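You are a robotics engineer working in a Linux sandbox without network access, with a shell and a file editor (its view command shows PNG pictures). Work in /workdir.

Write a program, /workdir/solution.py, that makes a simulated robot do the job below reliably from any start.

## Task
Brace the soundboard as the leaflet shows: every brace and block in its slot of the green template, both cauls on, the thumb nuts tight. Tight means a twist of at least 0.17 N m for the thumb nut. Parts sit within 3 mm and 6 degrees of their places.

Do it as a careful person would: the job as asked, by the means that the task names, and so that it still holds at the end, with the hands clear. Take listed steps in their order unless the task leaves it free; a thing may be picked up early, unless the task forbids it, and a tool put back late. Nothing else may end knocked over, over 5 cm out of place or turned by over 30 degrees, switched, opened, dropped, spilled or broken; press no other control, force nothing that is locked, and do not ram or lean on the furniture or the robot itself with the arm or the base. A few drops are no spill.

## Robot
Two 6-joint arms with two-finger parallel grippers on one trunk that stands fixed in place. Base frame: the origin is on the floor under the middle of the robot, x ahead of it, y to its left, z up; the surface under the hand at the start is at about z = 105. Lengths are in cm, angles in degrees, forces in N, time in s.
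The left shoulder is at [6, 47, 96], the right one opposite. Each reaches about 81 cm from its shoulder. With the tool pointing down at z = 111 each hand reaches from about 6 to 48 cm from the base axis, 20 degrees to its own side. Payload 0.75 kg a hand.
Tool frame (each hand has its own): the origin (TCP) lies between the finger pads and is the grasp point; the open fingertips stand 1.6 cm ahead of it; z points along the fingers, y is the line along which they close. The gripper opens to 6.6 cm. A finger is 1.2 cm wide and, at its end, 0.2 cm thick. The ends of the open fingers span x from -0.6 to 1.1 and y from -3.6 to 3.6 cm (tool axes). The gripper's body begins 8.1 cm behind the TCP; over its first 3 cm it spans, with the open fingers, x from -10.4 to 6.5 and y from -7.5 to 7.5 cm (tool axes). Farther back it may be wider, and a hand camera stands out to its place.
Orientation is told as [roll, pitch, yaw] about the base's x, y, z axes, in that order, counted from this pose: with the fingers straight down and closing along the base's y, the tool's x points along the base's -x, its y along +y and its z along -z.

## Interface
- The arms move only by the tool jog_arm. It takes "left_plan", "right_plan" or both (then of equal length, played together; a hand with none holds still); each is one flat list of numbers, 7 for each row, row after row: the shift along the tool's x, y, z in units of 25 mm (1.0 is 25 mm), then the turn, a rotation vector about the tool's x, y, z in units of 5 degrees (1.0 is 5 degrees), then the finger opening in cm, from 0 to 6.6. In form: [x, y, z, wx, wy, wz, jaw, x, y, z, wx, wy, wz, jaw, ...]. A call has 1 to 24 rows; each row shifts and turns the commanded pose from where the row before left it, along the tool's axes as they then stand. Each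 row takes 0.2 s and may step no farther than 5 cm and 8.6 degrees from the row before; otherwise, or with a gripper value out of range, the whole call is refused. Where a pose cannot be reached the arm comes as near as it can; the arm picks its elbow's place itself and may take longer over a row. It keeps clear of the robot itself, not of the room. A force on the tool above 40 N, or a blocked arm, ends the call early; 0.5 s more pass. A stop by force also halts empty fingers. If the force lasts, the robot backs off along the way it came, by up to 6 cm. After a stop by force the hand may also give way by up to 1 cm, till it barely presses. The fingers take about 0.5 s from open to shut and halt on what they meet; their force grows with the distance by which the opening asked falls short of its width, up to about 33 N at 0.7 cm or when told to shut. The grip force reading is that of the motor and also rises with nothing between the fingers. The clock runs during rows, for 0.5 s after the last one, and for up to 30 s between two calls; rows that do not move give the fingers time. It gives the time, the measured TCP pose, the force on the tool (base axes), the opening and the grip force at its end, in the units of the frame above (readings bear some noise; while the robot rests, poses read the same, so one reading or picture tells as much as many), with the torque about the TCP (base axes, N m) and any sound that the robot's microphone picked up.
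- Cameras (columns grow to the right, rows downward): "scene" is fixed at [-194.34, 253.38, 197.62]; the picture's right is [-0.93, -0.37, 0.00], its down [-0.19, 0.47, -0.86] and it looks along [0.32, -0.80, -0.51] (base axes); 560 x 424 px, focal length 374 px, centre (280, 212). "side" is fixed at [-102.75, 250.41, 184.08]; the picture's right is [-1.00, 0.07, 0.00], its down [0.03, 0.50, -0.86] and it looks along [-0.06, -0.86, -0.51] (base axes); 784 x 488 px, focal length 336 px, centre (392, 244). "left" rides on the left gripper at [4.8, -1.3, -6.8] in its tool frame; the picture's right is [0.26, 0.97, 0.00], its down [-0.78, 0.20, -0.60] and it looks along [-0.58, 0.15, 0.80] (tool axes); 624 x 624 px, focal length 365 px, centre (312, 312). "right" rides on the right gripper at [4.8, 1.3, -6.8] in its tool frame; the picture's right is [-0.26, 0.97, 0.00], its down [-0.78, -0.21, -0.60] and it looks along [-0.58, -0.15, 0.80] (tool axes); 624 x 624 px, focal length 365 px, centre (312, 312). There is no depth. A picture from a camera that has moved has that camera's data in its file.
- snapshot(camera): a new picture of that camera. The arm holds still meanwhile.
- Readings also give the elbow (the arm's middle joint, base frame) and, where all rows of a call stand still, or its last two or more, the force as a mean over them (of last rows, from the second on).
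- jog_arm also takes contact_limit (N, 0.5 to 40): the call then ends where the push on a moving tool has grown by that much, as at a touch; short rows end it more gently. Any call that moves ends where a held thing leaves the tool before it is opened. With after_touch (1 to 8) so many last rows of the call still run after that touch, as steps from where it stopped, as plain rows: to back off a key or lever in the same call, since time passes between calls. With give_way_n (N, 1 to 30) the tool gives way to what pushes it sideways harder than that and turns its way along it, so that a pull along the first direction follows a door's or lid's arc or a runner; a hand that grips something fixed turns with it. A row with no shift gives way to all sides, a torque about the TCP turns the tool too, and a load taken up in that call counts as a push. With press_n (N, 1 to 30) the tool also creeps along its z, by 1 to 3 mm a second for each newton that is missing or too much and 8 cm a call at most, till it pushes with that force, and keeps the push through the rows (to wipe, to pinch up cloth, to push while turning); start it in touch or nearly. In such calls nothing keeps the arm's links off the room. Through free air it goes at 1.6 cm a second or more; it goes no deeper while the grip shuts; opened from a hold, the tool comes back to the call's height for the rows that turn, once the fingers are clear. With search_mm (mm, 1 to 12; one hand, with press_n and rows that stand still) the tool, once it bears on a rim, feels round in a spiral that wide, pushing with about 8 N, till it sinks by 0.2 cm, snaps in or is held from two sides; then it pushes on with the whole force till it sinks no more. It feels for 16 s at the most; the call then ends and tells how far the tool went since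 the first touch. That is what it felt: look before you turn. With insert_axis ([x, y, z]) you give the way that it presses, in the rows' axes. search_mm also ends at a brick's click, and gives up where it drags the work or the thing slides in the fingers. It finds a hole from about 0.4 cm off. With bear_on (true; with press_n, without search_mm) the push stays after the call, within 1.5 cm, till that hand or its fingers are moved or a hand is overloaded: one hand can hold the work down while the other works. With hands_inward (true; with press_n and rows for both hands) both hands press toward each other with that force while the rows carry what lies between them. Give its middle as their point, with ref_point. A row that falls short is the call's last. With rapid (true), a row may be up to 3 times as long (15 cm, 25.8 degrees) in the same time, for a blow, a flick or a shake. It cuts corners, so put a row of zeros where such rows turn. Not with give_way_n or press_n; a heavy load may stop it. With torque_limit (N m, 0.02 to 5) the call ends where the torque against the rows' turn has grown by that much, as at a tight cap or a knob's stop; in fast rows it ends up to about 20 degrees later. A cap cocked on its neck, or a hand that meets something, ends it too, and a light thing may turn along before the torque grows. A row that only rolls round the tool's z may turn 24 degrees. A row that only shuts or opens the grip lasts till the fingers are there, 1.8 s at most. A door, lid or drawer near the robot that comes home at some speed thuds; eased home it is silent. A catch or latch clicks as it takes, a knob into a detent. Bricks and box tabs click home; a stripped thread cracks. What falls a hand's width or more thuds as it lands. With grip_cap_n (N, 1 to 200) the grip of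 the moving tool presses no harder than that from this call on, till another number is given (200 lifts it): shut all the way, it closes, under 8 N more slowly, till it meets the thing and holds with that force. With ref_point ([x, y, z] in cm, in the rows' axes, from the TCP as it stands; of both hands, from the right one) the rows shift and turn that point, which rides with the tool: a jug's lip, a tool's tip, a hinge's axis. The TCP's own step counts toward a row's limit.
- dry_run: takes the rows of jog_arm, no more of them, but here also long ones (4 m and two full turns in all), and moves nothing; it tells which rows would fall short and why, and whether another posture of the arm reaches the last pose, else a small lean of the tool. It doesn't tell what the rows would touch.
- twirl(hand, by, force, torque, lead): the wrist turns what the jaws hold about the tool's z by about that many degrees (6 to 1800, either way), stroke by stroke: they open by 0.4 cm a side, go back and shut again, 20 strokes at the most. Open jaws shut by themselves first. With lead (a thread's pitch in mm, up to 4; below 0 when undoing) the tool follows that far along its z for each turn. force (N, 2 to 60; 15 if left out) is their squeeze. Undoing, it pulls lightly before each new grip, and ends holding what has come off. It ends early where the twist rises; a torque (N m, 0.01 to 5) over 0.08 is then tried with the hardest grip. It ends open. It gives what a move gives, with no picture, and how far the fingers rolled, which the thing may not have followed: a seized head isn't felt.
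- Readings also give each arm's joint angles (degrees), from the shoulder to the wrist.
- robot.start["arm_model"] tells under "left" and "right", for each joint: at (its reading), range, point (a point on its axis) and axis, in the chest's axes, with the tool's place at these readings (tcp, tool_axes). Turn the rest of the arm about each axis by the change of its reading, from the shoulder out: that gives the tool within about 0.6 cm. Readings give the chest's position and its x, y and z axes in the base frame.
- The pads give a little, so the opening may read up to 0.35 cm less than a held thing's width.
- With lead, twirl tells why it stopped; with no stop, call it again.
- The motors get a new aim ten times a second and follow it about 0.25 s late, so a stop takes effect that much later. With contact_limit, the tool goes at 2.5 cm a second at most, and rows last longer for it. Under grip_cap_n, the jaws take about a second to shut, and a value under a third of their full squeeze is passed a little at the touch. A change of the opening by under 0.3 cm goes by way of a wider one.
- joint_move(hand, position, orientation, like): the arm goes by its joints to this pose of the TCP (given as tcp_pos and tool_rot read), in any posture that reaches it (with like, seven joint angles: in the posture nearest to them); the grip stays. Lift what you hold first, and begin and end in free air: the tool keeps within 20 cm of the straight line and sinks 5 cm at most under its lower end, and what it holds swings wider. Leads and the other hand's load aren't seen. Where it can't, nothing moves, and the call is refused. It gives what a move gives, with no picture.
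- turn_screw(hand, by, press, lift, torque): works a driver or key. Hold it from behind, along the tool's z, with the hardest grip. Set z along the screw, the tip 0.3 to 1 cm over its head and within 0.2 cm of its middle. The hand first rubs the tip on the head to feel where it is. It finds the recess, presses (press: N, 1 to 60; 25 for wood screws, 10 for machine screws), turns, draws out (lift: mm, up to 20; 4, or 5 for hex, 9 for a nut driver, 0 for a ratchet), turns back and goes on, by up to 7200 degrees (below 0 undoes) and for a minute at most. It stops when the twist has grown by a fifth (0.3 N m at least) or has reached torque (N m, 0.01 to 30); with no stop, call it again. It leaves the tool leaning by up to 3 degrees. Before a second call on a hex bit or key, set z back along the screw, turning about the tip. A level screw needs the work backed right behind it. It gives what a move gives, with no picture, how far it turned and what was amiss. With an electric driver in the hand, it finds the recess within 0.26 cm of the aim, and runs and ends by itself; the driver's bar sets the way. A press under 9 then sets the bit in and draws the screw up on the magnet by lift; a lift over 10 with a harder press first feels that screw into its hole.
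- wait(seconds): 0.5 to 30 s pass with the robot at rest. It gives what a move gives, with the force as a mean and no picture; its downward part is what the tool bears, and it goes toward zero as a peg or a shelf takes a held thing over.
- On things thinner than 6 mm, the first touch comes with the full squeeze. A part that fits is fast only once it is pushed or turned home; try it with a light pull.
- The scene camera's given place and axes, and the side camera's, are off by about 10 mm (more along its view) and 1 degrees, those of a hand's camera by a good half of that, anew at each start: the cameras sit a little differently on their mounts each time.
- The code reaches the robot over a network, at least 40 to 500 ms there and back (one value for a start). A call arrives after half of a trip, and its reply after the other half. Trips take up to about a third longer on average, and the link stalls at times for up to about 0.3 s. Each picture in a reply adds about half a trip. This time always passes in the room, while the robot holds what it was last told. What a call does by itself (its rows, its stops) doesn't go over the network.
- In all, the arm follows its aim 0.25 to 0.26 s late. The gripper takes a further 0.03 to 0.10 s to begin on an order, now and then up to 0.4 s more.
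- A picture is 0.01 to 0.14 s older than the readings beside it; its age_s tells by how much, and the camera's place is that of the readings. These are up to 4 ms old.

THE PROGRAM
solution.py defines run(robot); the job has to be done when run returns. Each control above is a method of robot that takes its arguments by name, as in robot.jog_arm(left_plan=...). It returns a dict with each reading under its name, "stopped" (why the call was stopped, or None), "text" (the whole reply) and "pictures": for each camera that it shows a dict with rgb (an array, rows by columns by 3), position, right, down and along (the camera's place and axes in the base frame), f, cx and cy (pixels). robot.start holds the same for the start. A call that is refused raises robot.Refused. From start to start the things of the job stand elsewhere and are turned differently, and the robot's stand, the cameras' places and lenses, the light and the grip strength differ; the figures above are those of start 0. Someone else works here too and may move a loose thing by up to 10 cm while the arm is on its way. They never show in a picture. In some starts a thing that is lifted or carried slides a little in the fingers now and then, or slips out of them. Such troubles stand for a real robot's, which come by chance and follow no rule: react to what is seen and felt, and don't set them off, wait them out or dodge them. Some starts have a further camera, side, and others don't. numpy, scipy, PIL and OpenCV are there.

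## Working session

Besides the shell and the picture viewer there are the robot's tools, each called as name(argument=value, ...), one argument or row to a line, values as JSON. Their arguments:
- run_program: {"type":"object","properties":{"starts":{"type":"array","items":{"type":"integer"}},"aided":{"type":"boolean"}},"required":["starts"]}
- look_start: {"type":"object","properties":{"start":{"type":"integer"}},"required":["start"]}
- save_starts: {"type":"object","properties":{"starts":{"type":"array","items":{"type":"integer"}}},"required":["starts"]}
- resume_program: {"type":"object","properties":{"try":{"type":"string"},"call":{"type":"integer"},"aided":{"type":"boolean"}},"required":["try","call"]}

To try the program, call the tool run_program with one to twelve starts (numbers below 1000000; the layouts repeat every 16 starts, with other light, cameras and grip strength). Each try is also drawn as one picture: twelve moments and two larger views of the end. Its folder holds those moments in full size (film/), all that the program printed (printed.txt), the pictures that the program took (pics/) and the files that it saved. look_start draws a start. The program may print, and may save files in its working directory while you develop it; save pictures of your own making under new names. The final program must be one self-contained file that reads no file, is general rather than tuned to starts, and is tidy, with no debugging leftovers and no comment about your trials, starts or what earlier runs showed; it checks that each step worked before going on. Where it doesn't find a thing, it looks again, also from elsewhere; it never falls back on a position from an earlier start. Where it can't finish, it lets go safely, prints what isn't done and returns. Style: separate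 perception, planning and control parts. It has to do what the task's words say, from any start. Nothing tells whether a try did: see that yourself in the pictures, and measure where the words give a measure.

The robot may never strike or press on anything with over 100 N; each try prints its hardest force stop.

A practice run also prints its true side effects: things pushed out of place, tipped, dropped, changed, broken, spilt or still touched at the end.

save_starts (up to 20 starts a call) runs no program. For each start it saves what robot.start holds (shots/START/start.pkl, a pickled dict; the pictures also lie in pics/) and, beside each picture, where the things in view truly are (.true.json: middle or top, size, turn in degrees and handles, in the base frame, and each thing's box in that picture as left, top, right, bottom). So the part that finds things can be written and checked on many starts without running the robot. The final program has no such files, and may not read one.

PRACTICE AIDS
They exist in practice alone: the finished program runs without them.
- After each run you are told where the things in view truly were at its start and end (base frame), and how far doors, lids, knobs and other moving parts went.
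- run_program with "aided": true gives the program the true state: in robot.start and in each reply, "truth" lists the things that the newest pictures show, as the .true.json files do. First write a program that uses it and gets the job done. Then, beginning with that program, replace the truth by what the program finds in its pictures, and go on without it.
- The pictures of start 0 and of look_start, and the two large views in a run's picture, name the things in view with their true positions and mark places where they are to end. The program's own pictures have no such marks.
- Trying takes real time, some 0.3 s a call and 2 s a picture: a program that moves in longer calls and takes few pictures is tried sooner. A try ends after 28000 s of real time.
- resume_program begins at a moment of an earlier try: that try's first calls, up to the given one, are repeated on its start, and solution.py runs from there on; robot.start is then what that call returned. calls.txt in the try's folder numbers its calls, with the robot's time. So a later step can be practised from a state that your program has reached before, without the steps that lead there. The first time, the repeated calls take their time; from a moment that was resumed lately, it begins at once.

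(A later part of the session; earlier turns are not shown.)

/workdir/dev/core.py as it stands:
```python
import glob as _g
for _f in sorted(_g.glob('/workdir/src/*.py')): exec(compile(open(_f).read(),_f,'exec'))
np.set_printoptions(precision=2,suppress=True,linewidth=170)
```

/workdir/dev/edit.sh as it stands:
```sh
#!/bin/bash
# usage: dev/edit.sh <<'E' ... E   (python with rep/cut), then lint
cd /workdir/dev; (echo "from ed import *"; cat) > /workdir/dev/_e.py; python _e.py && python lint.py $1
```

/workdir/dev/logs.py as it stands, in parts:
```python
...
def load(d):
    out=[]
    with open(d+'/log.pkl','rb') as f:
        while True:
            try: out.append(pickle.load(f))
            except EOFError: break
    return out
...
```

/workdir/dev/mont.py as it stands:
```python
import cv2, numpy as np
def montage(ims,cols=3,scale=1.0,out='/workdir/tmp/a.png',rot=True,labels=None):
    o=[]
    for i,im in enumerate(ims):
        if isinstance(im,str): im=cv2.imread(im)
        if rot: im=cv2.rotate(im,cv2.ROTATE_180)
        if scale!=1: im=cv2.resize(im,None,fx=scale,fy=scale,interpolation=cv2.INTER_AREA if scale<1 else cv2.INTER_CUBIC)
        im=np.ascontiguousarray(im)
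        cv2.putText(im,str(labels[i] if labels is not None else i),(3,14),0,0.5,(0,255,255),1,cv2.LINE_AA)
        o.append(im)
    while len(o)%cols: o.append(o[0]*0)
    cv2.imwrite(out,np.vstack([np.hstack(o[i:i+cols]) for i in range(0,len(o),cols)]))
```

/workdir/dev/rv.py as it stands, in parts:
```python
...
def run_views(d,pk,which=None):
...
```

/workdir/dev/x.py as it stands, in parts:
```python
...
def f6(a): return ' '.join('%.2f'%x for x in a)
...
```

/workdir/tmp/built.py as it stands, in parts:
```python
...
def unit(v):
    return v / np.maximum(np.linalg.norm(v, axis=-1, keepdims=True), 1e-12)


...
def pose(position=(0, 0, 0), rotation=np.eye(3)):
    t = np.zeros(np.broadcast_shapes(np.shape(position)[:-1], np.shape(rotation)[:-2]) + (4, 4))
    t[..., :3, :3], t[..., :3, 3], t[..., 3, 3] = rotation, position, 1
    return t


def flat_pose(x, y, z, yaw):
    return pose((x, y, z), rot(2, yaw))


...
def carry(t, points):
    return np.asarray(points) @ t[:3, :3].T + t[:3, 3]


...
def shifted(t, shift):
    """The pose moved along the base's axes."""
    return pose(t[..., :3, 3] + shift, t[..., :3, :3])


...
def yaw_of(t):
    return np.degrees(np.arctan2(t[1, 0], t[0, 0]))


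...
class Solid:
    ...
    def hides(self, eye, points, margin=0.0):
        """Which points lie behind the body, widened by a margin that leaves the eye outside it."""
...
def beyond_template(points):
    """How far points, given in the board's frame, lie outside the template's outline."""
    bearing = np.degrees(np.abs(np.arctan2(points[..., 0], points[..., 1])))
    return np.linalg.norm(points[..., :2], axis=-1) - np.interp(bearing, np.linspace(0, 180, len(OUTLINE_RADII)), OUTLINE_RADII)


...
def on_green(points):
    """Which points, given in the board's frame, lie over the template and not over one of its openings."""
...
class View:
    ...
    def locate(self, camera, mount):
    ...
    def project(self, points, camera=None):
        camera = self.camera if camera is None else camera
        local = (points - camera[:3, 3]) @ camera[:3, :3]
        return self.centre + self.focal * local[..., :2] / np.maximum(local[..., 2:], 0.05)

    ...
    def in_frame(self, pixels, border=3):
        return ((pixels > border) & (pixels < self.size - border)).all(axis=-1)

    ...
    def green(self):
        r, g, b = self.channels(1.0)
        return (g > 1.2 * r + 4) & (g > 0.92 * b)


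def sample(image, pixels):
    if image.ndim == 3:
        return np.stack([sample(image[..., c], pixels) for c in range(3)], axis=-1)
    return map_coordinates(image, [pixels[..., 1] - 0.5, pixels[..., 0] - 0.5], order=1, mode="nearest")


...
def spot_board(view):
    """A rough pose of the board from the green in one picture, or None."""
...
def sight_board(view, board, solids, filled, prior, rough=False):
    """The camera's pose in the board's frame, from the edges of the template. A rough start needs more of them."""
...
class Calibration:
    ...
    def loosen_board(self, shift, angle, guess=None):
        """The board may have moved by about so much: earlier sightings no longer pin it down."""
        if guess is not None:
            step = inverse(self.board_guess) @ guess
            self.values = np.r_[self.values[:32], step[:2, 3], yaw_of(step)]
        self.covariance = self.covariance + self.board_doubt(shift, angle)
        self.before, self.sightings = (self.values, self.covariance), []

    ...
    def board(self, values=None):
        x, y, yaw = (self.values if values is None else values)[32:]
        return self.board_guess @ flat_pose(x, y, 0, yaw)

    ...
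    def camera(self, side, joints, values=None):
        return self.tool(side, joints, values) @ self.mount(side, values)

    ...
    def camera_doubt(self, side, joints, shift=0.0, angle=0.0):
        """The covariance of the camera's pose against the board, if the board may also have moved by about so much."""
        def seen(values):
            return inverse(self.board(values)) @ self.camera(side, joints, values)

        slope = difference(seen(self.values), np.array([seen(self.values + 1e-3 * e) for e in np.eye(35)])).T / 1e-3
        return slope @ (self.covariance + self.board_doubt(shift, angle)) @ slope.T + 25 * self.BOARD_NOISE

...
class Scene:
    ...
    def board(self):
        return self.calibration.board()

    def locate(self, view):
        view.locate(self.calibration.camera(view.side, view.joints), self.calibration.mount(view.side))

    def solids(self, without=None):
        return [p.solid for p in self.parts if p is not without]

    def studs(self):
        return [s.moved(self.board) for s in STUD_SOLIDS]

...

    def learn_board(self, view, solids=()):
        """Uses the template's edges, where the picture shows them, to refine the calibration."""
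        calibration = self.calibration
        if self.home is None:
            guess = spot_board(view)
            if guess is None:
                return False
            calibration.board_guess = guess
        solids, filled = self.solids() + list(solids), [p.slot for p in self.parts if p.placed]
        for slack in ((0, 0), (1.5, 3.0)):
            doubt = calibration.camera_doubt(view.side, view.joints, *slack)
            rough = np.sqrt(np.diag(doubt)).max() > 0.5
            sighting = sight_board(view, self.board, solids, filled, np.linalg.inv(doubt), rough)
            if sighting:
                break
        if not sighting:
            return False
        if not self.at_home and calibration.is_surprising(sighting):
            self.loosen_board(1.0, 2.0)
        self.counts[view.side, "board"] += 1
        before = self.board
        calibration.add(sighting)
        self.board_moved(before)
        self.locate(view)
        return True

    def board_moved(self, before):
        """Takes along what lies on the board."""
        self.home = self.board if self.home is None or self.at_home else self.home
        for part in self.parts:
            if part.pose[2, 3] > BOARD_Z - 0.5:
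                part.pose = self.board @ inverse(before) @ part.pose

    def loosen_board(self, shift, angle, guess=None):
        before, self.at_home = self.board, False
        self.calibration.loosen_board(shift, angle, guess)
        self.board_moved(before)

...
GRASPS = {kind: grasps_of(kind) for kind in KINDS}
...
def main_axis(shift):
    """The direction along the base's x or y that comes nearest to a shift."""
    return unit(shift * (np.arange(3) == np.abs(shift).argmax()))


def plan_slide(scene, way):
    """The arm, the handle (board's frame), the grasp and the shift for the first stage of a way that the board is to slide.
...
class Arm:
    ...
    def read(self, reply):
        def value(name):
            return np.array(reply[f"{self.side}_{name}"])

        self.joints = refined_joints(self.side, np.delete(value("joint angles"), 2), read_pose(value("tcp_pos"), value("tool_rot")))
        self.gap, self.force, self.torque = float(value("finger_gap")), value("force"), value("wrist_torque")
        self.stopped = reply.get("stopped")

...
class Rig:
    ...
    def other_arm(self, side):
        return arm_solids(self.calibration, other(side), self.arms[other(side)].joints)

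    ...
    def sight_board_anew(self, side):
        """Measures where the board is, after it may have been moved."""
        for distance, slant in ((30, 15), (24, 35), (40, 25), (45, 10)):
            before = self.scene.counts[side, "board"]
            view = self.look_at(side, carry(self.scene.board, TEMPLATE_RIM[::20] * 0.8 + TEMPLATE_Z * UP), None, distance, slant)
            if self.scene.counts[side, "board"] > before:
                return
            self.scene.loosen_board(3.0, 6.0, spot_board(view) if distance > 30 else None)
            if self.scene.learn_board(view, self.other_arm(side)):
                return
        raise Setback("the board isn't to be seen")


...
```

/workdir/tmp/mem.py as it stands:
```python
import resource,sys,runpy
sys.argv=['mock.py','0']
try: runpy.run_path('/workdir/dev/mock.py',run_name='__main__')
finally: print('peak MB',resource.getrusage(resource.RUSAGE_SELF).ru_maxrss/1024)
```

```bash
cd /workdir && (SOL=/workdir/tmp/built.py OMP_NUM_THREADS=1 timeout 500 python tmp/mem.py 2>&1 | tail -3 | cut -c1-200 > tmp/m1.txt &); python - <<'E'
import resource,time
t=time.time()
exec(open('/workdir/tmp/built.py').read())
print('import MB',resource.getrusage(resource.RUSAGE_SELF).ru_maxrss/1024,time.time()-t)
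print({k.name:len(g) for k,g in GRASPS.items()})
E
awk '/t 3215.1/{f=1} f' runs/039_start97/notes.txt | grep -v "pic" | head -70 | cut -c1-110; sed -n '/^class Calibration/,/^class View/p' src/b_vision.py | head -130
```

```text
import MB 116.90625 1.3511936664581299
{'lower cross brace': 732, 'upper cross brace': 854, 'shoulder bar': 854, 'long tone bar': 610, 'short tone bar': 366, 'finger brace': 122, 'short brace': 122, 'neck block': 872, 'tail block': 872, 'caul': 374, 'thumb nut': 312}
 slide -1.16 -6.00 0.00 left -0.00 -2.00 83.92 (u0 l50) yaw 1.5 t 3215.1
  board -0.07 -0.07 0.03 0.02 0.06 -0.05 
   drag -1.16 -6.00 0.00 0.00 0.0 2.11 [0.6 0.  4.2] []
   drag -1.03 -6.00 -0.27 -1.56 0.0 2.11 [ 21.8 -12.8 -12.8] []
   drag -0.85 -6.02 -0.38 -3.04 0.0 2.15 [-6.4 12.  -3.1] []
   drag -0.84 -6.01 -0.49 -4.49 0.0 2.13 [-4.8 16.1 -2.5] []
   drag -0.87 -5.99 -0.63 -5.80 2.5 2.21 [-7.1 19.4 -0.4] []
   drag -0.86 -5.99 -0.75 -5.80 5.0 2.22 [-10.2  21.2  -0.6] []
   drag -0.69 -6.04 -0.71 -5.80 7.5 2.23 [ 8.3 12.4  0.2] []
   drag -0.85 -5.28 -1.21 -5.80 7.5 2.17 [-11.6  22.   -3.7] []
   drag -0.33 -5.30 -0.86 -5.80 10.0 2.27 [ 4.7 17.5  2.9] []
   drag -0.91 -4.21 -1.59 -5.80 10.0 2.14 [-16.3  23.5  -2. ] []
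STOP left stopped in row 4 (left hand): the arm was blocked; the commanded pose is now the measured one
  board 0.55 -0.39 -1.30 0.13 -0.82 0.35 rough
  SURPRISE
 slide -1.51 -3.00 0.00 left -0.00 -2.00 83.92 (u0 l50) yaw 2.3 t 3245.7
  board -0.06 -0.04 0.06 0.02 0.06 -0.03 
   drag -1.51 -3.00 0.00 0.00 0.0 2.11 [-6.5  5.   5.3] []
   drag -1.28 -3.05 -0.43 -1.74 0.0 2.12 [ 24.9 -16.4 -12.6] []
   drag -0.74 -3.11 -0.40 -3.20 0.0 2.13 [ 13.2  -1.2 -12. ] []
   drag -0.72 -3.07 -0.39 -4.57 0.0 2.15 [-8.  17.3 -0.1] []
   drag -0.76 -3.06 -0.41 -5.80 2.5 2.19 [-12.5  22.2   0.4] []
   drag -0.82 -2.92 -0.54 -5.80 5.0 2.2 [-13.7  24.2   0.6] []
   drag -0.71 -2.95 -0.49 -5.80 7.5 2.22 [-0.7 17.8  0.6] []
   drag -0.91 -2.41 -0.91 -5.80 7.5 2.16 [-10.8  20.8  -2.1] []
   drag -0.37 -2.41 -0.60 -5.80 10.0 2.25 [ 2.3 16.8  3.2] []
   drag -0.95 -1.30 -1.36 -5.80 10.0 2.15 [-18.8  25.2  -2.2] []
   drag -0.06 -1.26 -0.90 -5.80 12.5 2.21 [15.   6.3  4.8] []
STOP left stopped in row 4 (left hand): the held thing left the tool; the commanded pose is now the measured o
  board None None
  board None None
  board None None
  board None None
  board None None
  board None None
  board None None
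  board None None
SETBACK Setback("the board isn't to be seen") 3284.8 
DUMP s3 call 1753 clock 3284.8
  board None None
  board None None
  board None None
  board None None
  board None None
  board None None
  board None None
  board None None
SETBACK Setback("the board isn't to be seen") 3296.6 
DUMP s4 call 1762 clock 3296.6
  board None None
  board None None
  board None None
  board None None
  board None None
  board None None
  board None None
  board None None
SETBACK Setback("the board isn't to be seen") 3306.2 
DUMP s5 call 1770 clock 3306.2
  board None None
  board None None
  board None None
  board None None
  board None None
  board None None
  board None None
  board None None
SETBACK Setback("the board isn't to be seen") 3317.0 
DUMP s6 call 1778 clock 3317.0
  board None None
class Calibration:
    """Where the hands, their cameras and the board truly are.

    Each arm has six joint offsets, a shift of its base and six errors of its camera's mount.
    Then follow two angles by which the robot's stand tilts, and the board's place and turn.
    """
    SPREAD = np.array([1, 1, 1, 4, 4, 4] + [1.0] * 3 + [0.6] * 6)
    BOARD_NOISE = np.diag(np.square([0.03] * 3 + [0.05] * 3))
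    FINGER_NOISE = np.diag(np.square([0.03] * 3 + [0.15, 0.15, 0.08]))

    def __init__(self):
        self.values = np.zeros(35)
        self.covariance = np.diag(np.concatenate([self.SPREAD, self.SPREAD, [0.25, 0.25], [10, 10, 15]]) ** 2)
        self.before = self.values, self.covariance
        self.board_guess = np.eye(4)
        self.sightings = []
        self.nominal_mounts = {side: camera_mount(side) for side in SIDES}

    @staticmethod
    def board_doubt(shift, angle):
        return np.diag(np.r_[np.zeros(32), shift, shift, angle] ** 2)

    def loosen_board(self, shift, angle, guess=None):
        """The board may have moved by about so much: earlier sightings no longer pin it down."""
        if guess is not None:
            step = inverse(self.board_guess) @ guess
            self.values = np.r_[self.values[:32], step[:2, 3], yaw_of(step)]
        self.covariance = self.covariance + self.board_doubt(shift, angle)
        self.before, self.sightings = (self.values, self.covariance), []

    def errors(self, side, values=None):
        values = self.values if values is None else values
        return values[:15] if side == "left" else values[15:30]

    def board(self, values=None):
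        x, y, yaw = (self.values if values is None else values)[32:]
        return self.board_guess @ flat_pose(x, y, 0, yaw)

    def mount(self, side, values=None):
        return nudged(self.nominal_mounts[side], self.errors(side, values)[9:])

    def stand(self, values=None):
        about_x, about_y = (self.values if values is None else values)[30:32]
        return pose(CHEST, rot(0, about_x) @ rot(1, about_y)) @ pose(-CHEST)

    def tool(self, side, joints, values=None):
        errors = self.errors(side, values)
        return self.stand(values) @ shifted(forward(side, joints + errors[:6]), errors[6:9])

    def camera(self, side, joints, values=None):
        return self.tool(side, joints, values) @ self.mount(side, values)

    def joints_for(self, side, tool):
        """The readings at which the tool truly has this pose, and the reach that is left."""
        errors = self.errors(side)
        joints, spare = backward(side, shifted(inverse(self.stand()) @ tool, -errors[6:9]))
        return joints - errors[:6], spare

    def camera_doubt(self, side, joints, shift=0.0, angle=0.0):
        """The covariance of the camera's pose against the board, if the board may also have moved by about so much."""
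        def seen(values):
            return inverse(self.board(values)) @ self.camera(side, joints, values)

        slope = difference(seen(self.values), np.array([seen(self.values + 1e-3 * e) for e in np.eye(35)])).T / 1e-3
        return slope @ (self.covariance + self.board_doubt(shift, angle)) @ slope.T + 25 * self.BOARD_NOISE

    def is_surprising(self, sighting):
        """Whether a sighting lies farther from what was expected than the arm's errors explain."""
        miss = difference(inverse(self.board()) @ self.camera(sighting.side, sighting.joints), sighting.camera)
        return miss @ np.linalg.solve(self.camera_doubt(sighting.side, sighting.joints) + sighting.covariance, miss) > 5

    def add(self, sighting):
        self.sightings.append(sighting)
        groups = []
        for side, on_board in itertools.product(SIDES, (True, False)):
            own = [s for s in self.sightings if s.side == side and s.on_board == on_board]
            if own:
                noise = self.BOARD_NOISE if on_board else self.FINGER_NOISE
                whiten = np.linalg.inv(np.linalg.cholesky(np.array([s.covariance + noise for s in own])))
                groups.append((side, on_board, np.array([s.joints for s in own]), np.array([s.camera for s in own]), whiten))

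        def misfit(values):
            parts = []
            for side, on_board, joints, cameras, whiten in groups:
                model = inverse(self.board(values)) @ self.camera(side, joints, values) if on_board else self.mount(side, values)
                parts.append((whiten @ difference(cameras, model)[..., None]).ravel())
            return np.concatenate(parts)

        centre, prior = self.before[0], np.linalg.inv(self.before[1])
        step = robust_fit(lambda v: misfit(centre + v) / 30, self.values - centre, 1.0, prior / 900, 2)[0]
        step, information, _ = robust_fit(lambda v: misfit(centre + v) / 2.5, step, 1.0, prior / 6.25, 3)
        self.values, self.covariance = centre + step, np.linalg.inv(6.25 * information + prior)
```

```bash
cd /workdir && cat tmp/m1.txt; cat dev/rv.py | cut -c1-200; sed -n '/^def spot_board/,$p' src/b_vision.py | head -120
```

```text
"""views of a finished run, located with a dumped calibration"""
from off import *
from mont import *
import pickle,glob,os
_c=os.getcwd(); os.chdir('/workdir/tmp'); exec(open('/workdir/dev/x.py').read()); os.chdir(_c)
def run_views(d,pk,which=None):
    sc=Scene(); restore_scene(sc,pickle.load(open(d+'/'+pk+'.pkl','rb')))
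    files=sorted(glob.glob(d+'/pics/*.png'),key=lambda f:int(os.path.basename(f).split('_')[0])); snaps=[]; last=None
    for n,k,a in load(d):
        if 'clock' in a: last=a
        if n=='snapshot': snaps.append((k['camera'],dict(a['pictures'][k['camera']]),last))
    V=[]
    for i,((side,p,last),f) in enumerate(zip(snaps,files[-len(snaps):])):
        if which is not None and i not in which and i-len(snaps) not in which: continue
        p['file']=f; v=mkview(side,p,last); sc.locate(v); v.file=f; V.append(v)
    return sc,V
def draw(v,kind,at,im=None,col=(255,0,0),k=1,**kw):
    im=cv2.resize(v.rgb[:,:,::-1],None,fx=k,fy=k,interpolation=cv2.INTER_CUBIC) if im is None else im
    pts=part_edges(v,kind,at,**kw)[0]
    for q in v.project(carry(at,pts)): cv2.circle(im,tuple(np.round(q*k-.5).astype(int)),1,col,-1)
    return im
def crop(im,c,h,k=1):
    x,y=np.round(np.array(c)*k).astype(int); h=int(h*k); im=cv2.copyMakeBorder(im,h,h,h,h,0); x=np.clip(x,0,im.shape[1]-2*h); y=np.clip(y,0,im.shape[0]-2*h)
    return im[y:y+2*h,x:x+2*h]
import off as _o; _o.say=lambda *a:print(*a); _o.f6=f6
def call_view(d,c,pk=None):
    """the view taken at call c (as in 'pic c'), with the scene of the dump before it"""
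    N=open(d+'/notes.txt').read().split('\n'); k=sum(n=='snapshot' for n,_,_ in load(d)[:c+1])-1
    dumps=[(int(l.split()[3]),l.split()[1]) for l in N if l.startswith('DUMP')]
    sc,V=run_views(d,pk or ([n for t,n in dumps if t<=c] or [dumps[0][1]])[-1],[k]); return sc,V[0]
def spot_board(view):
    """A rough pose of the board from the green in one picture, or None."""
    patches, fingers = green_patches(view)
    rows, columns = np.mgrid[8:view.size[1]:16, 8:view.size[0]:16].reshape(2, -1)
    ground = view.on_plane(np.c_[columns, rows], TEMPLATE_Z)[:, :2]
    usable = ~fingers[rows, columns] & (np.linalg.norm(ground - (55, 0), axis=1) < 50)
    ground, green = ground[usable], patches[rows, columns][usable] > 0
    if green.sum() < 40:
        return None
    best, steps = (-np.inf, None), np.arange(-14, 14.1, 2.0)
    places = ground[green].mean(axis=0) + np.array(list(itertools.product(steps, steps)))
    for yaw in range(-180, 180, 10):
        local = (ground - places[:, None]) @ rot(2, yaw)[:2, :2]
        depth = np.clip(sample(OUTLINE_DISTANCE, (local + MAP_HALF) * MAP_SCALE), -2, 2)
        score = (depth * np.where(green, -1, 1)).mean(axis=1)
        if score.max() > best[0]:
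            best = score.max(), flat_pose(*places[score.argmax()], 0, yaw)
    return best[1]


def align_outline(view, camera, prior):
    """Brings the camera (in the board's frame) near its true pose by the green's outer edge."""
    patches, fingers = green_patches(view)
    contours = cv2.findContours(patches, cv2.RETR_EXTERNAL, cv2.CHAIN_APPROX_NONE)[0]
    if not contours:
        return camera
    pixels = np.vstack(contours)[::4, 0]
    near_finger = cv2.dilate(fingers.astype(np.uint8), np.ones((9, 9)))[pixels[:, 1], pixels[:, 0]] > 0
    pixels = pixels[view.in_frame(pixels, 10) & ~near_finger] + 0.5
    if len(pixels) < 30:
        return camera

    def misfit(step):
        ground = view.on_plane(pixels, TEMPLATE_Z, nudged(camera, step))
        return sample(OUTLINE_DISTANCE, (ground[:, :2] + MAP_HALF) * MAP_SCALE)

    step = np.zeros(6)
    for scale in (2.0, 1.0, 0.5, 0.25):
        step = robust_fit(misfit, step, scale, prior * 10, 5)[0]
    return nudged(camera, step)


@dataclass
class Sighting:
    """A camera pose measured against the board or against the fingers."""
    side: str
    joints: np.ndarray
    camera: np.ndarray
    covariance: np.ndarray
    on_board: bool


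def fit_camera(view, camera, edges, image, reaches, prior, least):
    """Moves a camera pose till known edges lie on the picture's; edges(camera) gives points and normals."""
    step = np.zeros(6)
    for reach in reaches:
        now = nudged(camera, step)
        points, normals = edges(now)
        if len(points) < least:
            return None
        found, strength = find_steps(image, view.project(points, now), normals, reach)
        clear = strength > 5
        if clear.sum() < least:
            return None
        points, normals, found = points[clear], normals[clear], found[clear]
        step, information, left = robust_fit(
            lambda s: ((view.project(points, nudged(camera, s)) - found) * normals).sum(axis=1),
            step, max(0.4, reach / 5), prior, 3)
    if (np.abs(left) < 0.7).sum() < max(least, 0.6 * len(clear)):
        return None
    return nudged(camera, step), np.linalg.inv(information / 8 + 1e-3 * np.eye(6))


def sight_board(view, board, solids, filled, prior, rough=False):
    """The camera's pose in the board's frame, from the edges of the template. A rough start needs more of them."""
    camera = inverse(board) @ view.camera
    if rough:
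        camera = align_outline(view, camera, prior)
    flat, inward, owner = TEMPLATE_EDGES
    free = ~np.isin(owner, filled)
    flat, inward, in_slot = flat[free], np.c_[inward[free], np.zeros(free.sum())], owner[free] >= 0
    fingers = [s.moved(inverse(view.camera)) for s in view.fingers]
    solids = [s.moved(inverse(board)) for s in solids] + STUD_SOLIDS

    def edges(now):
        wall_seen = ((now[:2, 3] - flat) * inward[:, :2]).sum(axis=1) < 0
        points = np.c_[flat, np.where(wall_seen, FLOOR_Z, TEMPLATE_Z)]
        pixels = view.project(points, now)
        along = view.project(points + 0.05 * np.cross(UP, inward), now) - pixels
        normals = unit(np.c_[-along[:, 1], along[:, 0]])
        across = ((view.project(points + 0.5 * inward, now) - pixels) * normals).sum(axis=1)
        sight = unit(points - now[:3, 3])
        hidden_width = (TEMPLATE_Z - FLOOR_Z) * np.abs((sight * inward).sum(axis=1) / sight[:, 2])
        use = view.in_frame(pixels, 8) & (np.abs(across) > 2.5) & (hidden_width * in_slot < 0.6)
        for solid in solids + [s.moved(now) for s in fingers]:
            use[use] = ~solid.hides(now[:3, 3], points[use], 0.2)
        return points[use], (normals * np.sign(across)[:, None])[use]

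    reaches = (14, 9, 6, 4, 2.5, 2) if rough else (7, 4, 2.5, 2)
    least = 90 if rough else np.clip(1.7 * (camera[2, 3] - TEMPLATE_Z), 14, 40)
    fit = fit_camera(view, camera, edges, view.channels()[0], reaches, prior, least)
    return fit and Sighting(view.side, view.joints, *fit, True)


def sight_fingers(view, mount, rough=False):
    """The camera's pose in the tool's frame, from the outlines of the empty fingers."""
    def edges(now):
        found = [outline_points(view, s.corners, 8, now, lambda i, j: min(i, j) < 4) for s in finger_solids(view.gap)]
        points, normals = (np.vstack(x) for x in zip(*found))
        use = (points[:, 2] > -1.9) & view.in_frame(view.project(points, now), 8)
        return points[use], -normals[use]

    brightness = 60 * np.log(view.rgb.max(axis=2).astype(np.float32) + 25)
    if rough:
        shifts = np.array(list(itertools.product(np.arange(-1.8, 1.81, 0.3), repeat=3)))
        smooth = cv2.GaussianBlur(np.minimum(brightness, 300), (0, 0), 4)
        points, normals = edges(mount)
        pixels = view.project(points - shifts[:, None], mount)
        contrast = sample(smooth, pixels - 8 * normals) - sample(smooth, pixels + 8 * normals)
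        mount = shifted(mount, shifts[np.clip(contrast, -30, 30).mean(axis=1).argmax()])
```

```bash
cd /workdir/dev && cat ../tmp/m1.txt; cat > t_l.py <<'E'
from rv import *
import copy as cp
d='/workdir/runs/039_start97'
L=load(d); ks=[i for i,(n,_,_) in enumerate(L) if n=='snapshot']
sel=[j for j,c in enumerate(ks) if 1725<c<1772]
sc,V=run_views(d,'s3',sel)
print('belief',f6(sc.board[:2,3]),'%.1f'%yaw_of(sc.board))
ims=[]
for j,v in zip(sel,V):
    g=spot_board(v)
    s2=cp.deepcopy(sc); s2.loosen_board(3,6,flat_pose(64.55,11.4,0,3)); 
    ok=sight_board(v,s2.board,s2.solids(),[p.slot for p in s2.parts if p.placed],np.linalg.inv(s2.calibration.camera_doubt(v.side,v.joints)),True)
    print(ks[j],v.side,f6(v.camera[:3,3]),'spot',g is not None and (f6(g[:2,3]),round(yaw_of(g))),'from truth',bool(ok))
    ims.append(cv2.resize(v.rgb[:,:,::-1],(312,312)))
ims=ims[:12]+[ims[0]*0]*(12-len(ims[:12]))
cv2.imwrite('/workdir/tmp/v.png',np.vstack([np.hstack(ims[i:i+4]) for i in (0,4,8)]))
E
python t_l.py
```

```text
belief 69.23 25.90 -60.0
1727 left 54.69 8.95 92.06 spot ('56.67 26.14', -60) from truth False
1747 left 29.16 4.46 117.15 spot ('54.43 14.51', 120) from truth False
1749 left 28.37 4.08 117.65 spot ('51.16 12.04', 130) from truth False
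1751 left 28.87 4.12 116.66 spot ('51.10 11.65', 130) from truth False
1753 left 27.65 10.56 121.29 spot ('69.22 25.89', -60) from truth False
1755 left 34.76 8.10 114.65 spot ('51.62 11.28', 130) from truth False
1757 left 37.53 10.94 102.86 spot ('50.75 12.15', 130) from truth True
1760 left 28.88 6.52 108.09 spot ('70.53 21.93', -80) from truth False
1762 left 32.47 14.70 105.02 spot ('51.72 12.52', 130) from truth False
1764 left 19.36 21.50 121.13 spot ('71.83 22.32', -80) from truth True
1766 left 18.29 21.87 122.64 spot ('71.92 22.32', -80) from truth True
1768 left 18.96 21.53 122.35 spot ('71.66 21.98', -80) from truth True
1770 left 27.14 24.17 119.75 spot ('71.03 18.03', -100) from truth True
```

View /workdir/tmp/v.png

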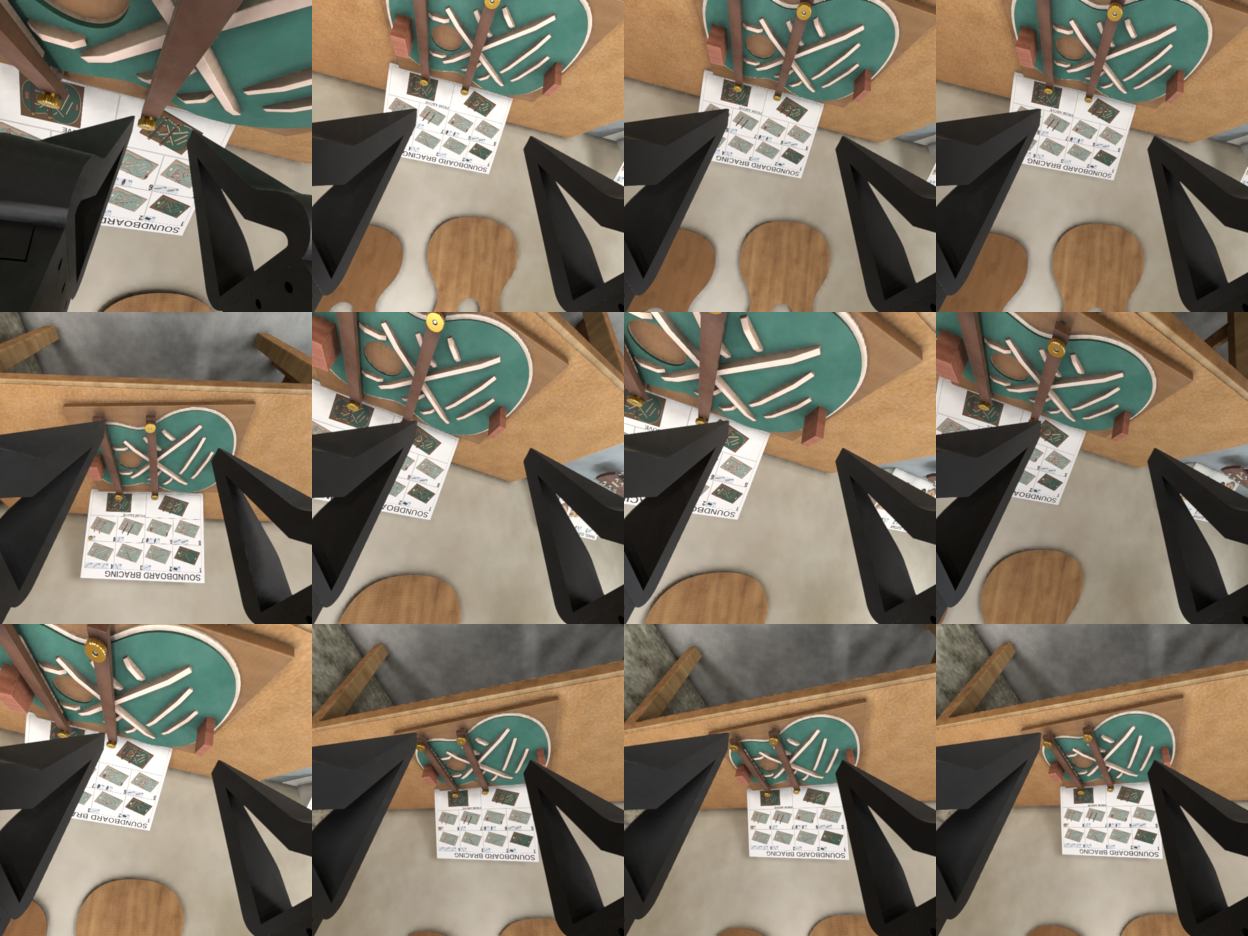

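```bash
cd /workdir && cat tmp/m1.txt; sed -n '/^def green_patches/,/^def spot_board/p' src/b_vision.py; grep -n "green_patches\|spot_board" src/*.py; sed -n '/^class View/,/^def /p' src/b_vision.py | head -75
```

```text
def green_patches(view):
    """The large green areas of a picture, with their slots closed, and where the fingers are."""
    r, _, b = view.channels(1.0)
    green = view.green()
    dark = cv2.morphologyEx(((np.maximum(r, b) < 80) & ~green).astype(np.uint8), cv2.MORPH_OPEN, np.ones((11, 11)))
    fingers = cv2.dilate(dark & view.finger_mask(1.2), np.ones((15, 15))) > 0
    solid = cv2.morphologyEx((green & ~fingers).astype(np.uint8), cv2.MORPH_OPEN, np.ones((5, 5)))
    _, labels, stats, _ = cv2.connectedComponentsWithStats(solid)
    areas = stats[1:, cv2.CC_STAT_AREA]
    large = np.isin(labels, 1 + np.flatnonzero(areas > max(1500, 0.1 * areas.max(initial=0))))
    return cv2.morphologyEx(large.astype(np.uint8), cv2.MORPH_CLOSE, np.ones((15, 15))), fingers


def spot_board(view):
src/b_vision.py:158:def green_patches(view):
src/b_vision.py:171:def spot_board(view):
src/b_vision.py:173:    patches, fingers = green_patches(view)
src/b_vision.py:193:    patches, fingers = green_patches(view)
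src/d_scene.py:64:            guess = spot_board(view)
src/g_rig.py:241:            self.scene.loosen_board(3.0, 6.0, spot_board(view) if distance > 30 else None)
class View:
    """One picture of a hand camera, with the arm's state when it was taken."""

    def __init__(self, side, picture, joints, gap):
        self.side, self.joints, self.gap = side, joints, gap
        self.rgb = np.asarray(picture["rgb"])
        self.colours = self.rgb.astype(np.float32)
        self.focal = picture["f"]
        self.centre = np.array([picture["cx"], picture["cy"]])
        self.size = np.array(self.rgb.shape[1::-1])
        self.camera = self.tool = self.near_finger = None
        self.fingers = []

    def locate(self, camera, mount):
        self.camera, self.tool = camera, camera @ inverse(mount)
        self.fingers = [s.moved(self.tool) for shape in (FINGER_WEDGE, FINGER_ROOT) for s in finger_solids(self.gap, shape)]
        if self.near_finger is None:
            r, g, b = self.channels(1.0)
            black = (np.maximum(np.maximum(r, g), b) < 100) & (r < 1.25 * b + 8) & (g < 1.25 * r + 6)
            black = cv2.morphologyEx((black & self.finger_mask(0.4)).astype(np.uint8), cv2.MORPH_OPEN, np.ones((5, 5)))
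            self.near_finger = cv2.dilate(black | self.finger_mask(-0.1, True), np.ones((9, 9)))

    def project(self, points, camera=None):
        camera = self.camera if camera is None else camera
        local = (points - camera[:3, 3]) @ camera[:3, :3]
        return self.centre + self.focal * local[..., :2] / np.maximum(local[..., 2:], 0.05)

    def rays(self, pixels, camera=None):
        camera = self.camera if camera is None else camera
        flat = (np.asarray(pixels) - self.centre) / self.focal
        return np.concatenate([flat, np.ones_like(flat[..., :1])], axis=-1) @ camera[:3, :3].T

    def on_plane(self, pixels, height, camera=None):
        camera = self.camera if camera is None else camera
        rays = self.rays(pixels, camera)
        return camera[:3, 3] + rays * (height - camera[2, 3]) / np.minimum(rays[..., 2:], -0.02)

    def in_frame(self, pixels, border=3):
        return ((pixels > border) & (pixels < self.size - border)).all(axis=-1)

    def sees(self, points, solids=(), margin=0.12):
        """Which points are in the picture and hidden neither by the fingers nor by the solids."""
        pixels = self.project(points)
        seen = self.in_frame(pixels) & (sample(self.near_finger, pixels) == 0)
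        for solid in solids:
            seen[seen] = ~solid.hides(self.camera[:3, 3], points[seen], margin)
        return seen

    def finger_mask(self, margin=0.15, tips_only=False, cell=4):
        columns, rows = np.meshgrid(*(np.arange(cell / 2, n, cell) for n in self.size))
        far = self.camera[:3, 3] + 15 * self.rays(np.c_[columns.ravel(), rows.ravel()])
        solids = self.fingers[:2] if tips_only else self.fingers
        hidden = np.any([s.hides(self.camera[:3, 3], far, margin) for s in solids], axis=0)
        return cv2.resize(hidden.reshape(rows.shape).astype(np.uint8), tuple(self.size), interpolation=cv2.INTER_NEAREST) > 0

    def channels(self, blur=0.0):
        return cv2.split(cv2.GaussianBlur(self.colours, (0, 0), blur) if blur else self.colours)

    def silhouette(self, solid):
        depth = (solid.corners - self.camera[:3, 3]) @ self.camera[:3, 2] - 1.0
        ahead, behind = solid.corners[depth > 0], solid.corners[depth <= 0]
        share = depth[depth > 0, None] / (depth[depth > 0, None] - depth[depth <= 0])
        corners = np.vstack([ahead, *(ahead[:, None] + share[..., None] * (behind - ahead[:, None]))])
        mask = np.zeros(self.rgb.shape[:2], np.uint8)
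        if len(corners):
            cv2.fillConvexPoly(mask, cv2.convexHull(np.round((self.project(corners) - 0.5) * 8).astype(np.int32)), 1, shift=3)
        return mask > 0

    def green(self):
        r, g, b = self.channels(1.0)
        return (g > 1.2 * r + 4) & (g > 0.92 * b)


def sample(image, pixels):
```

```bash
cd /workdir && dev/edit.sh <<'E'
rep('b','''def align_outline(view, camera, prior):''','''def match_green(view, board, solids):
    """The pose, up to 9 cm and 15 degrees from the board's, at which the template between these solids best fits the green."""
    grid = np.array(list(itertools.product(np.arange(-18, 18.1, 0.8), np.arange(-24, 24.1, 0.8), [TEMPLATE_Z])))
    grid = grid[beyond_template(grid) < 2.5]
    shown = on_green(grid) & ~np.any([s.hides(view.camera[:3, 3], carry(board, grid)) for s in solids], axis=0)
    image = cv2.GaussianBlur(np.where(view.near_finger, 0, view.green() - 0.5).astype(np.float32), (0, 0), 2)

    def score(at, shifts):
        pixels = view.project(carry(at, grid) + shifts[:, None])
        return (sample(image, pixels) * view.in_frame(pixels)) @ (shown - 0.5)

    for spacing, count, swing in ((1.0, 9, 15), (0.25, 4, 3)):
        steps = spacing * np.arange(-count, count + 1)
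        shifts, turned = np.array(list(itertools.product(steps, steps, [0]))), board @ pose(rotation=rot(2, np.linspace(-swing, swing, 11)))
        scores = np.array([score(at, shifts) for at in turned])
        best = np.unravel_index(scores.argmax(), scores.shape)
        board = shifted(turned[best[0]], shifts[best[1]])
    return board


def align_outline(view, camera, prior):''')
rep('d','''    def learn_board(self, view, solids=()):
        """Uses the template's edges, where the picture shows them, to refine the calibration."""''','''    def learn_board(self, view, solids=(), aligned=False):
        """Uses the template's edges, where the picture shows them, to refine the calibration."""''')
rep('d','''            rough = np.sqrt(np.diag(doubt)).max() > 0.5
''','''            rough = np.sqrt(np.diag(doubt)).max() > 0.5 and not aligned
''')
rep('d','''    def board_moved(self, before):''','''    def refind_board(self, view, solids):
        """Looks for the board a good way from where it was thought to be. Tells whether its edges confirm it there."""
        before = self.board
        self.loosen_board(1.0, 2.0, match_green(view, before, self.solids() + self.studs()))
        if self.learn_board(view, solids, aligned=True):
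            return True
        self.loosen_board(0, 0, before)
        return False

    def board_moved(self, before):''')
rep('g','''            if self.scene.counts[side, "board"] > before:
                return
            self.scene.loosen_board(3.0, 6.0, spot_board(view) if distance > 30 else None)
            if self.scene.learn_board(view, self.other_arm(side)):
                return
''','''            if self.scene.counts[side, "board"] > before or self.scene.refind_board(view, self.other_arm(side)):
                return
''')
E
cd dev; cat > t_l.py <<'E'
from rv import *
import copy as cp, off
off.say=lambda *a:None
for d,pk,lo,hi,true in (('/workdir/runs/039_start97','n5',1745,1786,(64.55,11.4,3)),('/workdir/runs/039_start105','n5',1215,1240,(42.4,9.6,0))):
  L=load(d); ks=[i for i,(n,_,_) in enumerate(L) if n=='snapshot']
  sel=[j for j,c in enumerate(ks) if lo<c<hi]
  sc,V=run_views(d,pk,sel); rng=np.random.default_rng(0)
  for j,v in zip(sel,V):
    s2=cp.deepcopy(sc); e=rng.uniform(-6,6,3); s2.loosen_board(.6,3,flat_pose(true[0]+e[0],true[1]+e[1],0,true[2]+e[2])); s2.locate(v)
    t=time.time(); g=match_green(v,s2.board,s2.solids()+s2.studs()); t=time.time()-t
    ok=s2.refind_board(v,[])
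    print(ks[j],v.side[0],'off',f6(e),'green',f6(g[:2,3]),'%.1f'%yaw_of(g),ok,f6(s2.board[:2,3]),'%.1f'%yaw_of(s2.board),'%.1fs'%t)
E
python t_l.py; cat ../tmp/m1.txt; pgrep -fa mem.py
```

```text
ok
1747 l off 1.64 -2.76 -5.51 green 65.19 11.39 3.5 True 65.09 11.30 3.3 0.6s
1749 l off -5.80 3.76 4.95 green 65.25 11.41 3.2 True 65.14 11.35 3.2 0.6s
1751 l off 1.28 2.75 0.52 green 65.08 11.40 3.5 True 65.12 11.31 3.2 1.0s
1753 l off 5.22 3.79 -5.97 green 65.02 11.19 3.0 True 65.10 11.27 3.1 0.9s
1755 l off 4.29 -5.60 2.76 green 65.09 11.55 3.4 True 65.13 11.32 3.1 0.6s
1757 l off -3.89 4.36 0.50 green 65.16 11.26 2.9 True 65.08 11.27 3.2 0.6s
1760 l off -2.40 -0.93 -5.66 green 65.15 11.22 3.3 True 65.09 11.28 3.2 0.8s
1762 l off -4.51 2.05 1.77 green 65.04 11.45 3.0 True 65.08 11.27 3.1 0.6s
1764 l off 1.38 -1.40 5.97 green 65.18 11.50 3.0 True 65.17 11.30 3.1 0.9s
1766 l off 5.77 2.23 1.81 green 65.07 11.38 3.0 True 65.19 11.27 3.0 0.6s
1768 l off 2.26 -1.33 -4.38 green 65.06 11.32 3.4 True 65.19 11.29 3.1 0.6s
1770 l off 2.66 0.30 -2.28 green 64.96 11.45 3.1 True 65.15 11.30 3.1 0.6s
1772 l off -0.17 4.67 5.21 green 65.13 11.32 2.8 True 65.15 11.31 3.1 1.0s
1774 l off -1.71 0.86 -2.14 green 65.09 11.26 3.3 True 65.09 11.32 3.1 0.6s
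1776 l off 1.13 -1.95 -1.30 green 64.93 11.45 2.9 True 65.08 11.33 3.1 0.8s
1778 l off 4.68 -3.27 1.48 green 64.98 11.38 3.3 True 65.13 11.30 3.1 1.1s
1780 l off -4.99 3.99 3.45 green 65.06 11.39 3.4 True 65.11 11.31 3.1 0.6s
1782 l off -3.13 4.52 -5.30 green 65.17 11.42 3.1 True 65.11 11.31 3.1 0.6s
1784 l off -1.97 -4.20 -0.60 green 65.08 11.45 3.0 True 65.09 11.31 3.1 0.6s
1222 r off 1.64 -2.76 -5.51 green 42.04 9.59 -0.1 True 42.27 9.55 -0.4 0.8s
1224 r off -5.80 3.76 4.95 green 42.10 9.36 0.2 True 42.24 9.51 -0.2 1.0s
1226 r off 1.28 2.75 0.52 green 42.18 9.35 -0.1 True 42.32 9.48 -0.2 1.0s
1228 r off 5.22 3.79 -5.97 green 42.12 9.14 0.0 True 42.29 9.48 -0.2 1.0s
1230 r off 4.29 -5.60 2.76 green 42.19 9.75 0.4 True 42.29 9.52 -0.1 1.0s
1232 r off -3.89 4.36 0.50 green 42.26 9.46 -0.1 True 42.26 9.48 -0.2 0.6s
1234 r off -2.40 -0.93 -5.66 green 42.00 9.42 -0.3 True 42.28 9.50 -0.5 1.1s
1236 r off -4.51 2.05 1.77 green 42.39 9.15 -0.0 True 42.36 9.48 -0.1 1.0s
1239 r off 1.38 -1.40 5.97 green 42.28 9.45 -0.0 True 42.37 9.49 -0.0 0.7s
4793 timeout 500 python tmp/mem.py
```

```bash
cd /workdir && python dev/build.py tmp/built.py && sed -i "s/'mock.py','0'/'mock.py','4'/" tmp/mem.py && (SOL=/workdir/tmp/built.py OMP_NUM_THREADS=1 timeout 400 python tmp/mem.py 2>&1 | tail -3 | cut -c1-200 > tmp/m1.txt &); OMP_NUM_THREADS=1 timeout 400 python dev/mock.py 0 2>&1 | tail -3 | cut -c1-200; sleep 10; cat tmp/m1.txt; awk '/DUMP n5/{f=1} f' tmp/mock0/notes.txt | grep -E "slide|drag" | head -40 | cut -c1-120
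```

```text
undefined set()
unused {'__post_init__'}
2997 lines; longest 145
The soundboard is braced.
end 1673.0 19 4
mock 0 44s real clock 1673 unplaced [] nuts [2202, 2201, 2201, 2200] board [-3.4 -0.3] []
The soundboard is braced.
mock 4 46s real clock 1719 unplaced [] nuts [2202, 2202, 2201, 2200] board [-3.3 -0.2] []
peak MB 288.13671875
 slide 3.54 0.64 0.00 left -0.00 -2.00 83.92 (u-2 l15) yaw 0.0 t 1625.6
   drag 3.54 0.64 0.00 0.00 0.0 2.08 [0 0 0] ([44.0, 6.9, 0.0], 0, 80)
   drag 3.54 0.64 0.30 1.33 0.0 2.08 [0 0 0] ([44.0, 6.9, 0.0], 0, 80)
   drag 3.54 0.64 0.60 2.65 0.0 2.08 [0 0 0] ([44.0, 6.9, 0.0], 0, 80)
   drag 3.54 0.64 0.90 3.98 0.0 2.08 [0 0 0] ([44.0, 6.9, 0.0], 0, 80)
   drag 3.54 0.64 1.20 5.30 0.0 2.08 [0 0 0] ([44.0, 6.9, 0.0], 0, 80)
   drag 3.54 0.64 1.50 5.80 2.5 2.08 [0 0 0] ([44.0, 6.9, 0.0], 0, 80)
   drag 3.54 0.64 1.80 5.80 5.0 2.08 [0 0 0] ([44.0, 6.9, 0.0], 0, 80)
   drag 3.00 0.93 1.53 5.80 5.0 2.08 [0 0 0] ([44.6, 6.6, 0.0], 0, 80)
   drag 3.00 0.93 1.61 5.80 7.5 2.08 [0 0 0] ([44.6, 6.6, 0.0], 0, 80)
   drag 1.57 1.61 0.25 5.80 7.5 2.08 [0 0 0] ([46.0, 5.9, 0.0], 0, 80)
   drag 1.57 1.61 -0.19 5.80 10.0 2.08 [0 0 0] ([46.0, 5.9, 0.0], 0, 80)
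   drag 1.57 1.61 -0.62 5.80 10 2.08 [0 0 0] ([46.0, 5.9, 0.0], 0, 80)
   drag 1.70 1.03 -0.53 5.80 10 2.08 [0 0 0] ([45.9, 6.5, 0.0], 0, 80)
   drag 1.70 1.03 -0.52 5.80 10 2.08 [0 0 0] ([45.9, 6.5, 0.0], 0, 80)
   drag 1.76 0.77 -0.28 5.80 10 2.08 [0 0 0] ([45.8, 6.7, 0.0], 0, 80)
   drag 1.58 0.85 -0.26 5.80 10 2.08 [0 0 0] ([46.0, 6.6, 0.0], 0, 80)
   drag 1.59 0.79 -0.06 5.80 10 2.08 [0 0 0] ([46.0, 6.7, 0.0], 0, 80)
   drag 1.21 0.98 -0.27 5.80 10 2.08 [0 0 0] ([46.4, 6.5, 0.0], 0, 80)
   drag 1.27 0.62 -0.11 5.80 10 2.08 [0 0 0] ([46.3, 6.9, 0.0], 0, 80)
   drag 0.91 0.80 -0.31 5.80 10 2.08 [0 0 0] ([46.7, 6.7, 0.0], 0, 80)
```

```bash
cd /workdir && dev/edit.sh <<'E'
cut('e','def main_axis(shift):','def plan_slide(scene, way):','''def track_of(shift):
    """The direction in which to drag the board: straight along a short way, but a long one sideways keeps to its line."""
    return unit(shift * (0, 1, 0) if abs(shift[1]) > LONG_WAY else shift)


''')
rep('e','track = main_axis(way)','track = track_of(way)')
rep('e','    if abs(there[1] - here[1]) > 4:','    if abs(there[1] - here[1]) > LONG_WAY:')
rep('e','''CARRY_COST = 3.0
''','''CARRY_COST = 3.0
LONG_WAY = 4.0          # for the board, sideways
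''')
rep('h','main_axis(shift)','track_of(shift)')
rep('i','np.linalg.norm(berth - scene.board[:3, 3]) > 4:','np.linalg.norm(berth - scene.board[:3, 3]) > LONG_WAY:')
E
cat > dev/mockall2.sh <<'E'
#!/bin/bash
# mocks of several layouts, two at a time: mockall2.sh "1" "6 slip3" ...
cd /workdir; printf '%s\n' "$@" | xargs -P2 -I{} sh -c 'OMP_NUM_THREADS=1 timeout 280 python dev/mock.py {} 2>&1 | tail -2 | cut -c1-200'
E
chmod +x dev/mockall2.sh; dev/mockall2.sh 1 6 7 3; grep -E "slide|berth [0-9]+ \[|SETB" tmp/mock1/notes.txt | cut -c1-100 | awk 'NR%3==1'
```

```text
ok
end 1851.8 19 4
mock 6 67s real clock 1852 unplaced [] nuts [2202, 2200, 2197, 2202] board [-3.2 -0.3] []
end 1633.9 10 0
mock 1 80s real clock 1634 unplaced ['short brace', 'neck block', 'tail block', 'caul', 'caul', 'thumb nut', 'thumb nut', 'thumb nut', 'short brace', 'thumb nut'] nuts [0, 0, 0, 0] board [-2.6 34.9] [
end 1910.8 19 4
mock 7 63s real clock 1911 unplaced [] nuts [2202, 2199, 2202, 2201] board [-3. -0.] []
end 1647.3 19 4
mock 3 61s real clock 1647 unplaced [] nuts [2201, 2199, 2202, 2197] board [-2.8  0.4] []
 slide -5.60 0.00 0.00 left -13.80 -2.00 82.00 (u0 l20) yaw -0.0 t 81.7
 slide 2.80 9.64 0.00 left 0.00 -14.20 83.92 (u-3 l40) yaw 0.0 t 655.0
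 slide 0.90 6.16 0.00 left 0.00 -14.20 83.92 (u-1 l35) yaw 0.0 t 850.9
 slide 0.81 7.64 0.00 left 0.00 -14.20 83.92 (u-2 l25) yaw 0.0 t 1048.1
 slide 0.69 4.23 0.00 left 0.00 -14.20 83.92 (u-2 l25) yaw 0.0 t 1215.7
 berth 9 [59.67 40.36  0.  ]
 slide -2.73 -2.00 0.00 left 0.00 -2.00 83.92 (u-2 l15) yaw 0.0 t 1447.6
 slide -2.73 -2.00 0.00 left 0.00 -2.00 83.92 (u-2 l15) yaw 0.0 t 1487.0
SETBACK Setback('the fingers missed the caul') 1550.2 
SETBACK Setback("the short brace can't be brought to its place") 1559.2 
SETBACK Setback("the short brace can't be brought to its place") 1563.7 
SETBACK Setback('the fingers missed the caul') 1623.4 
SETBACK Setback("the short brace can't be brought to its place") 1632.4 
```

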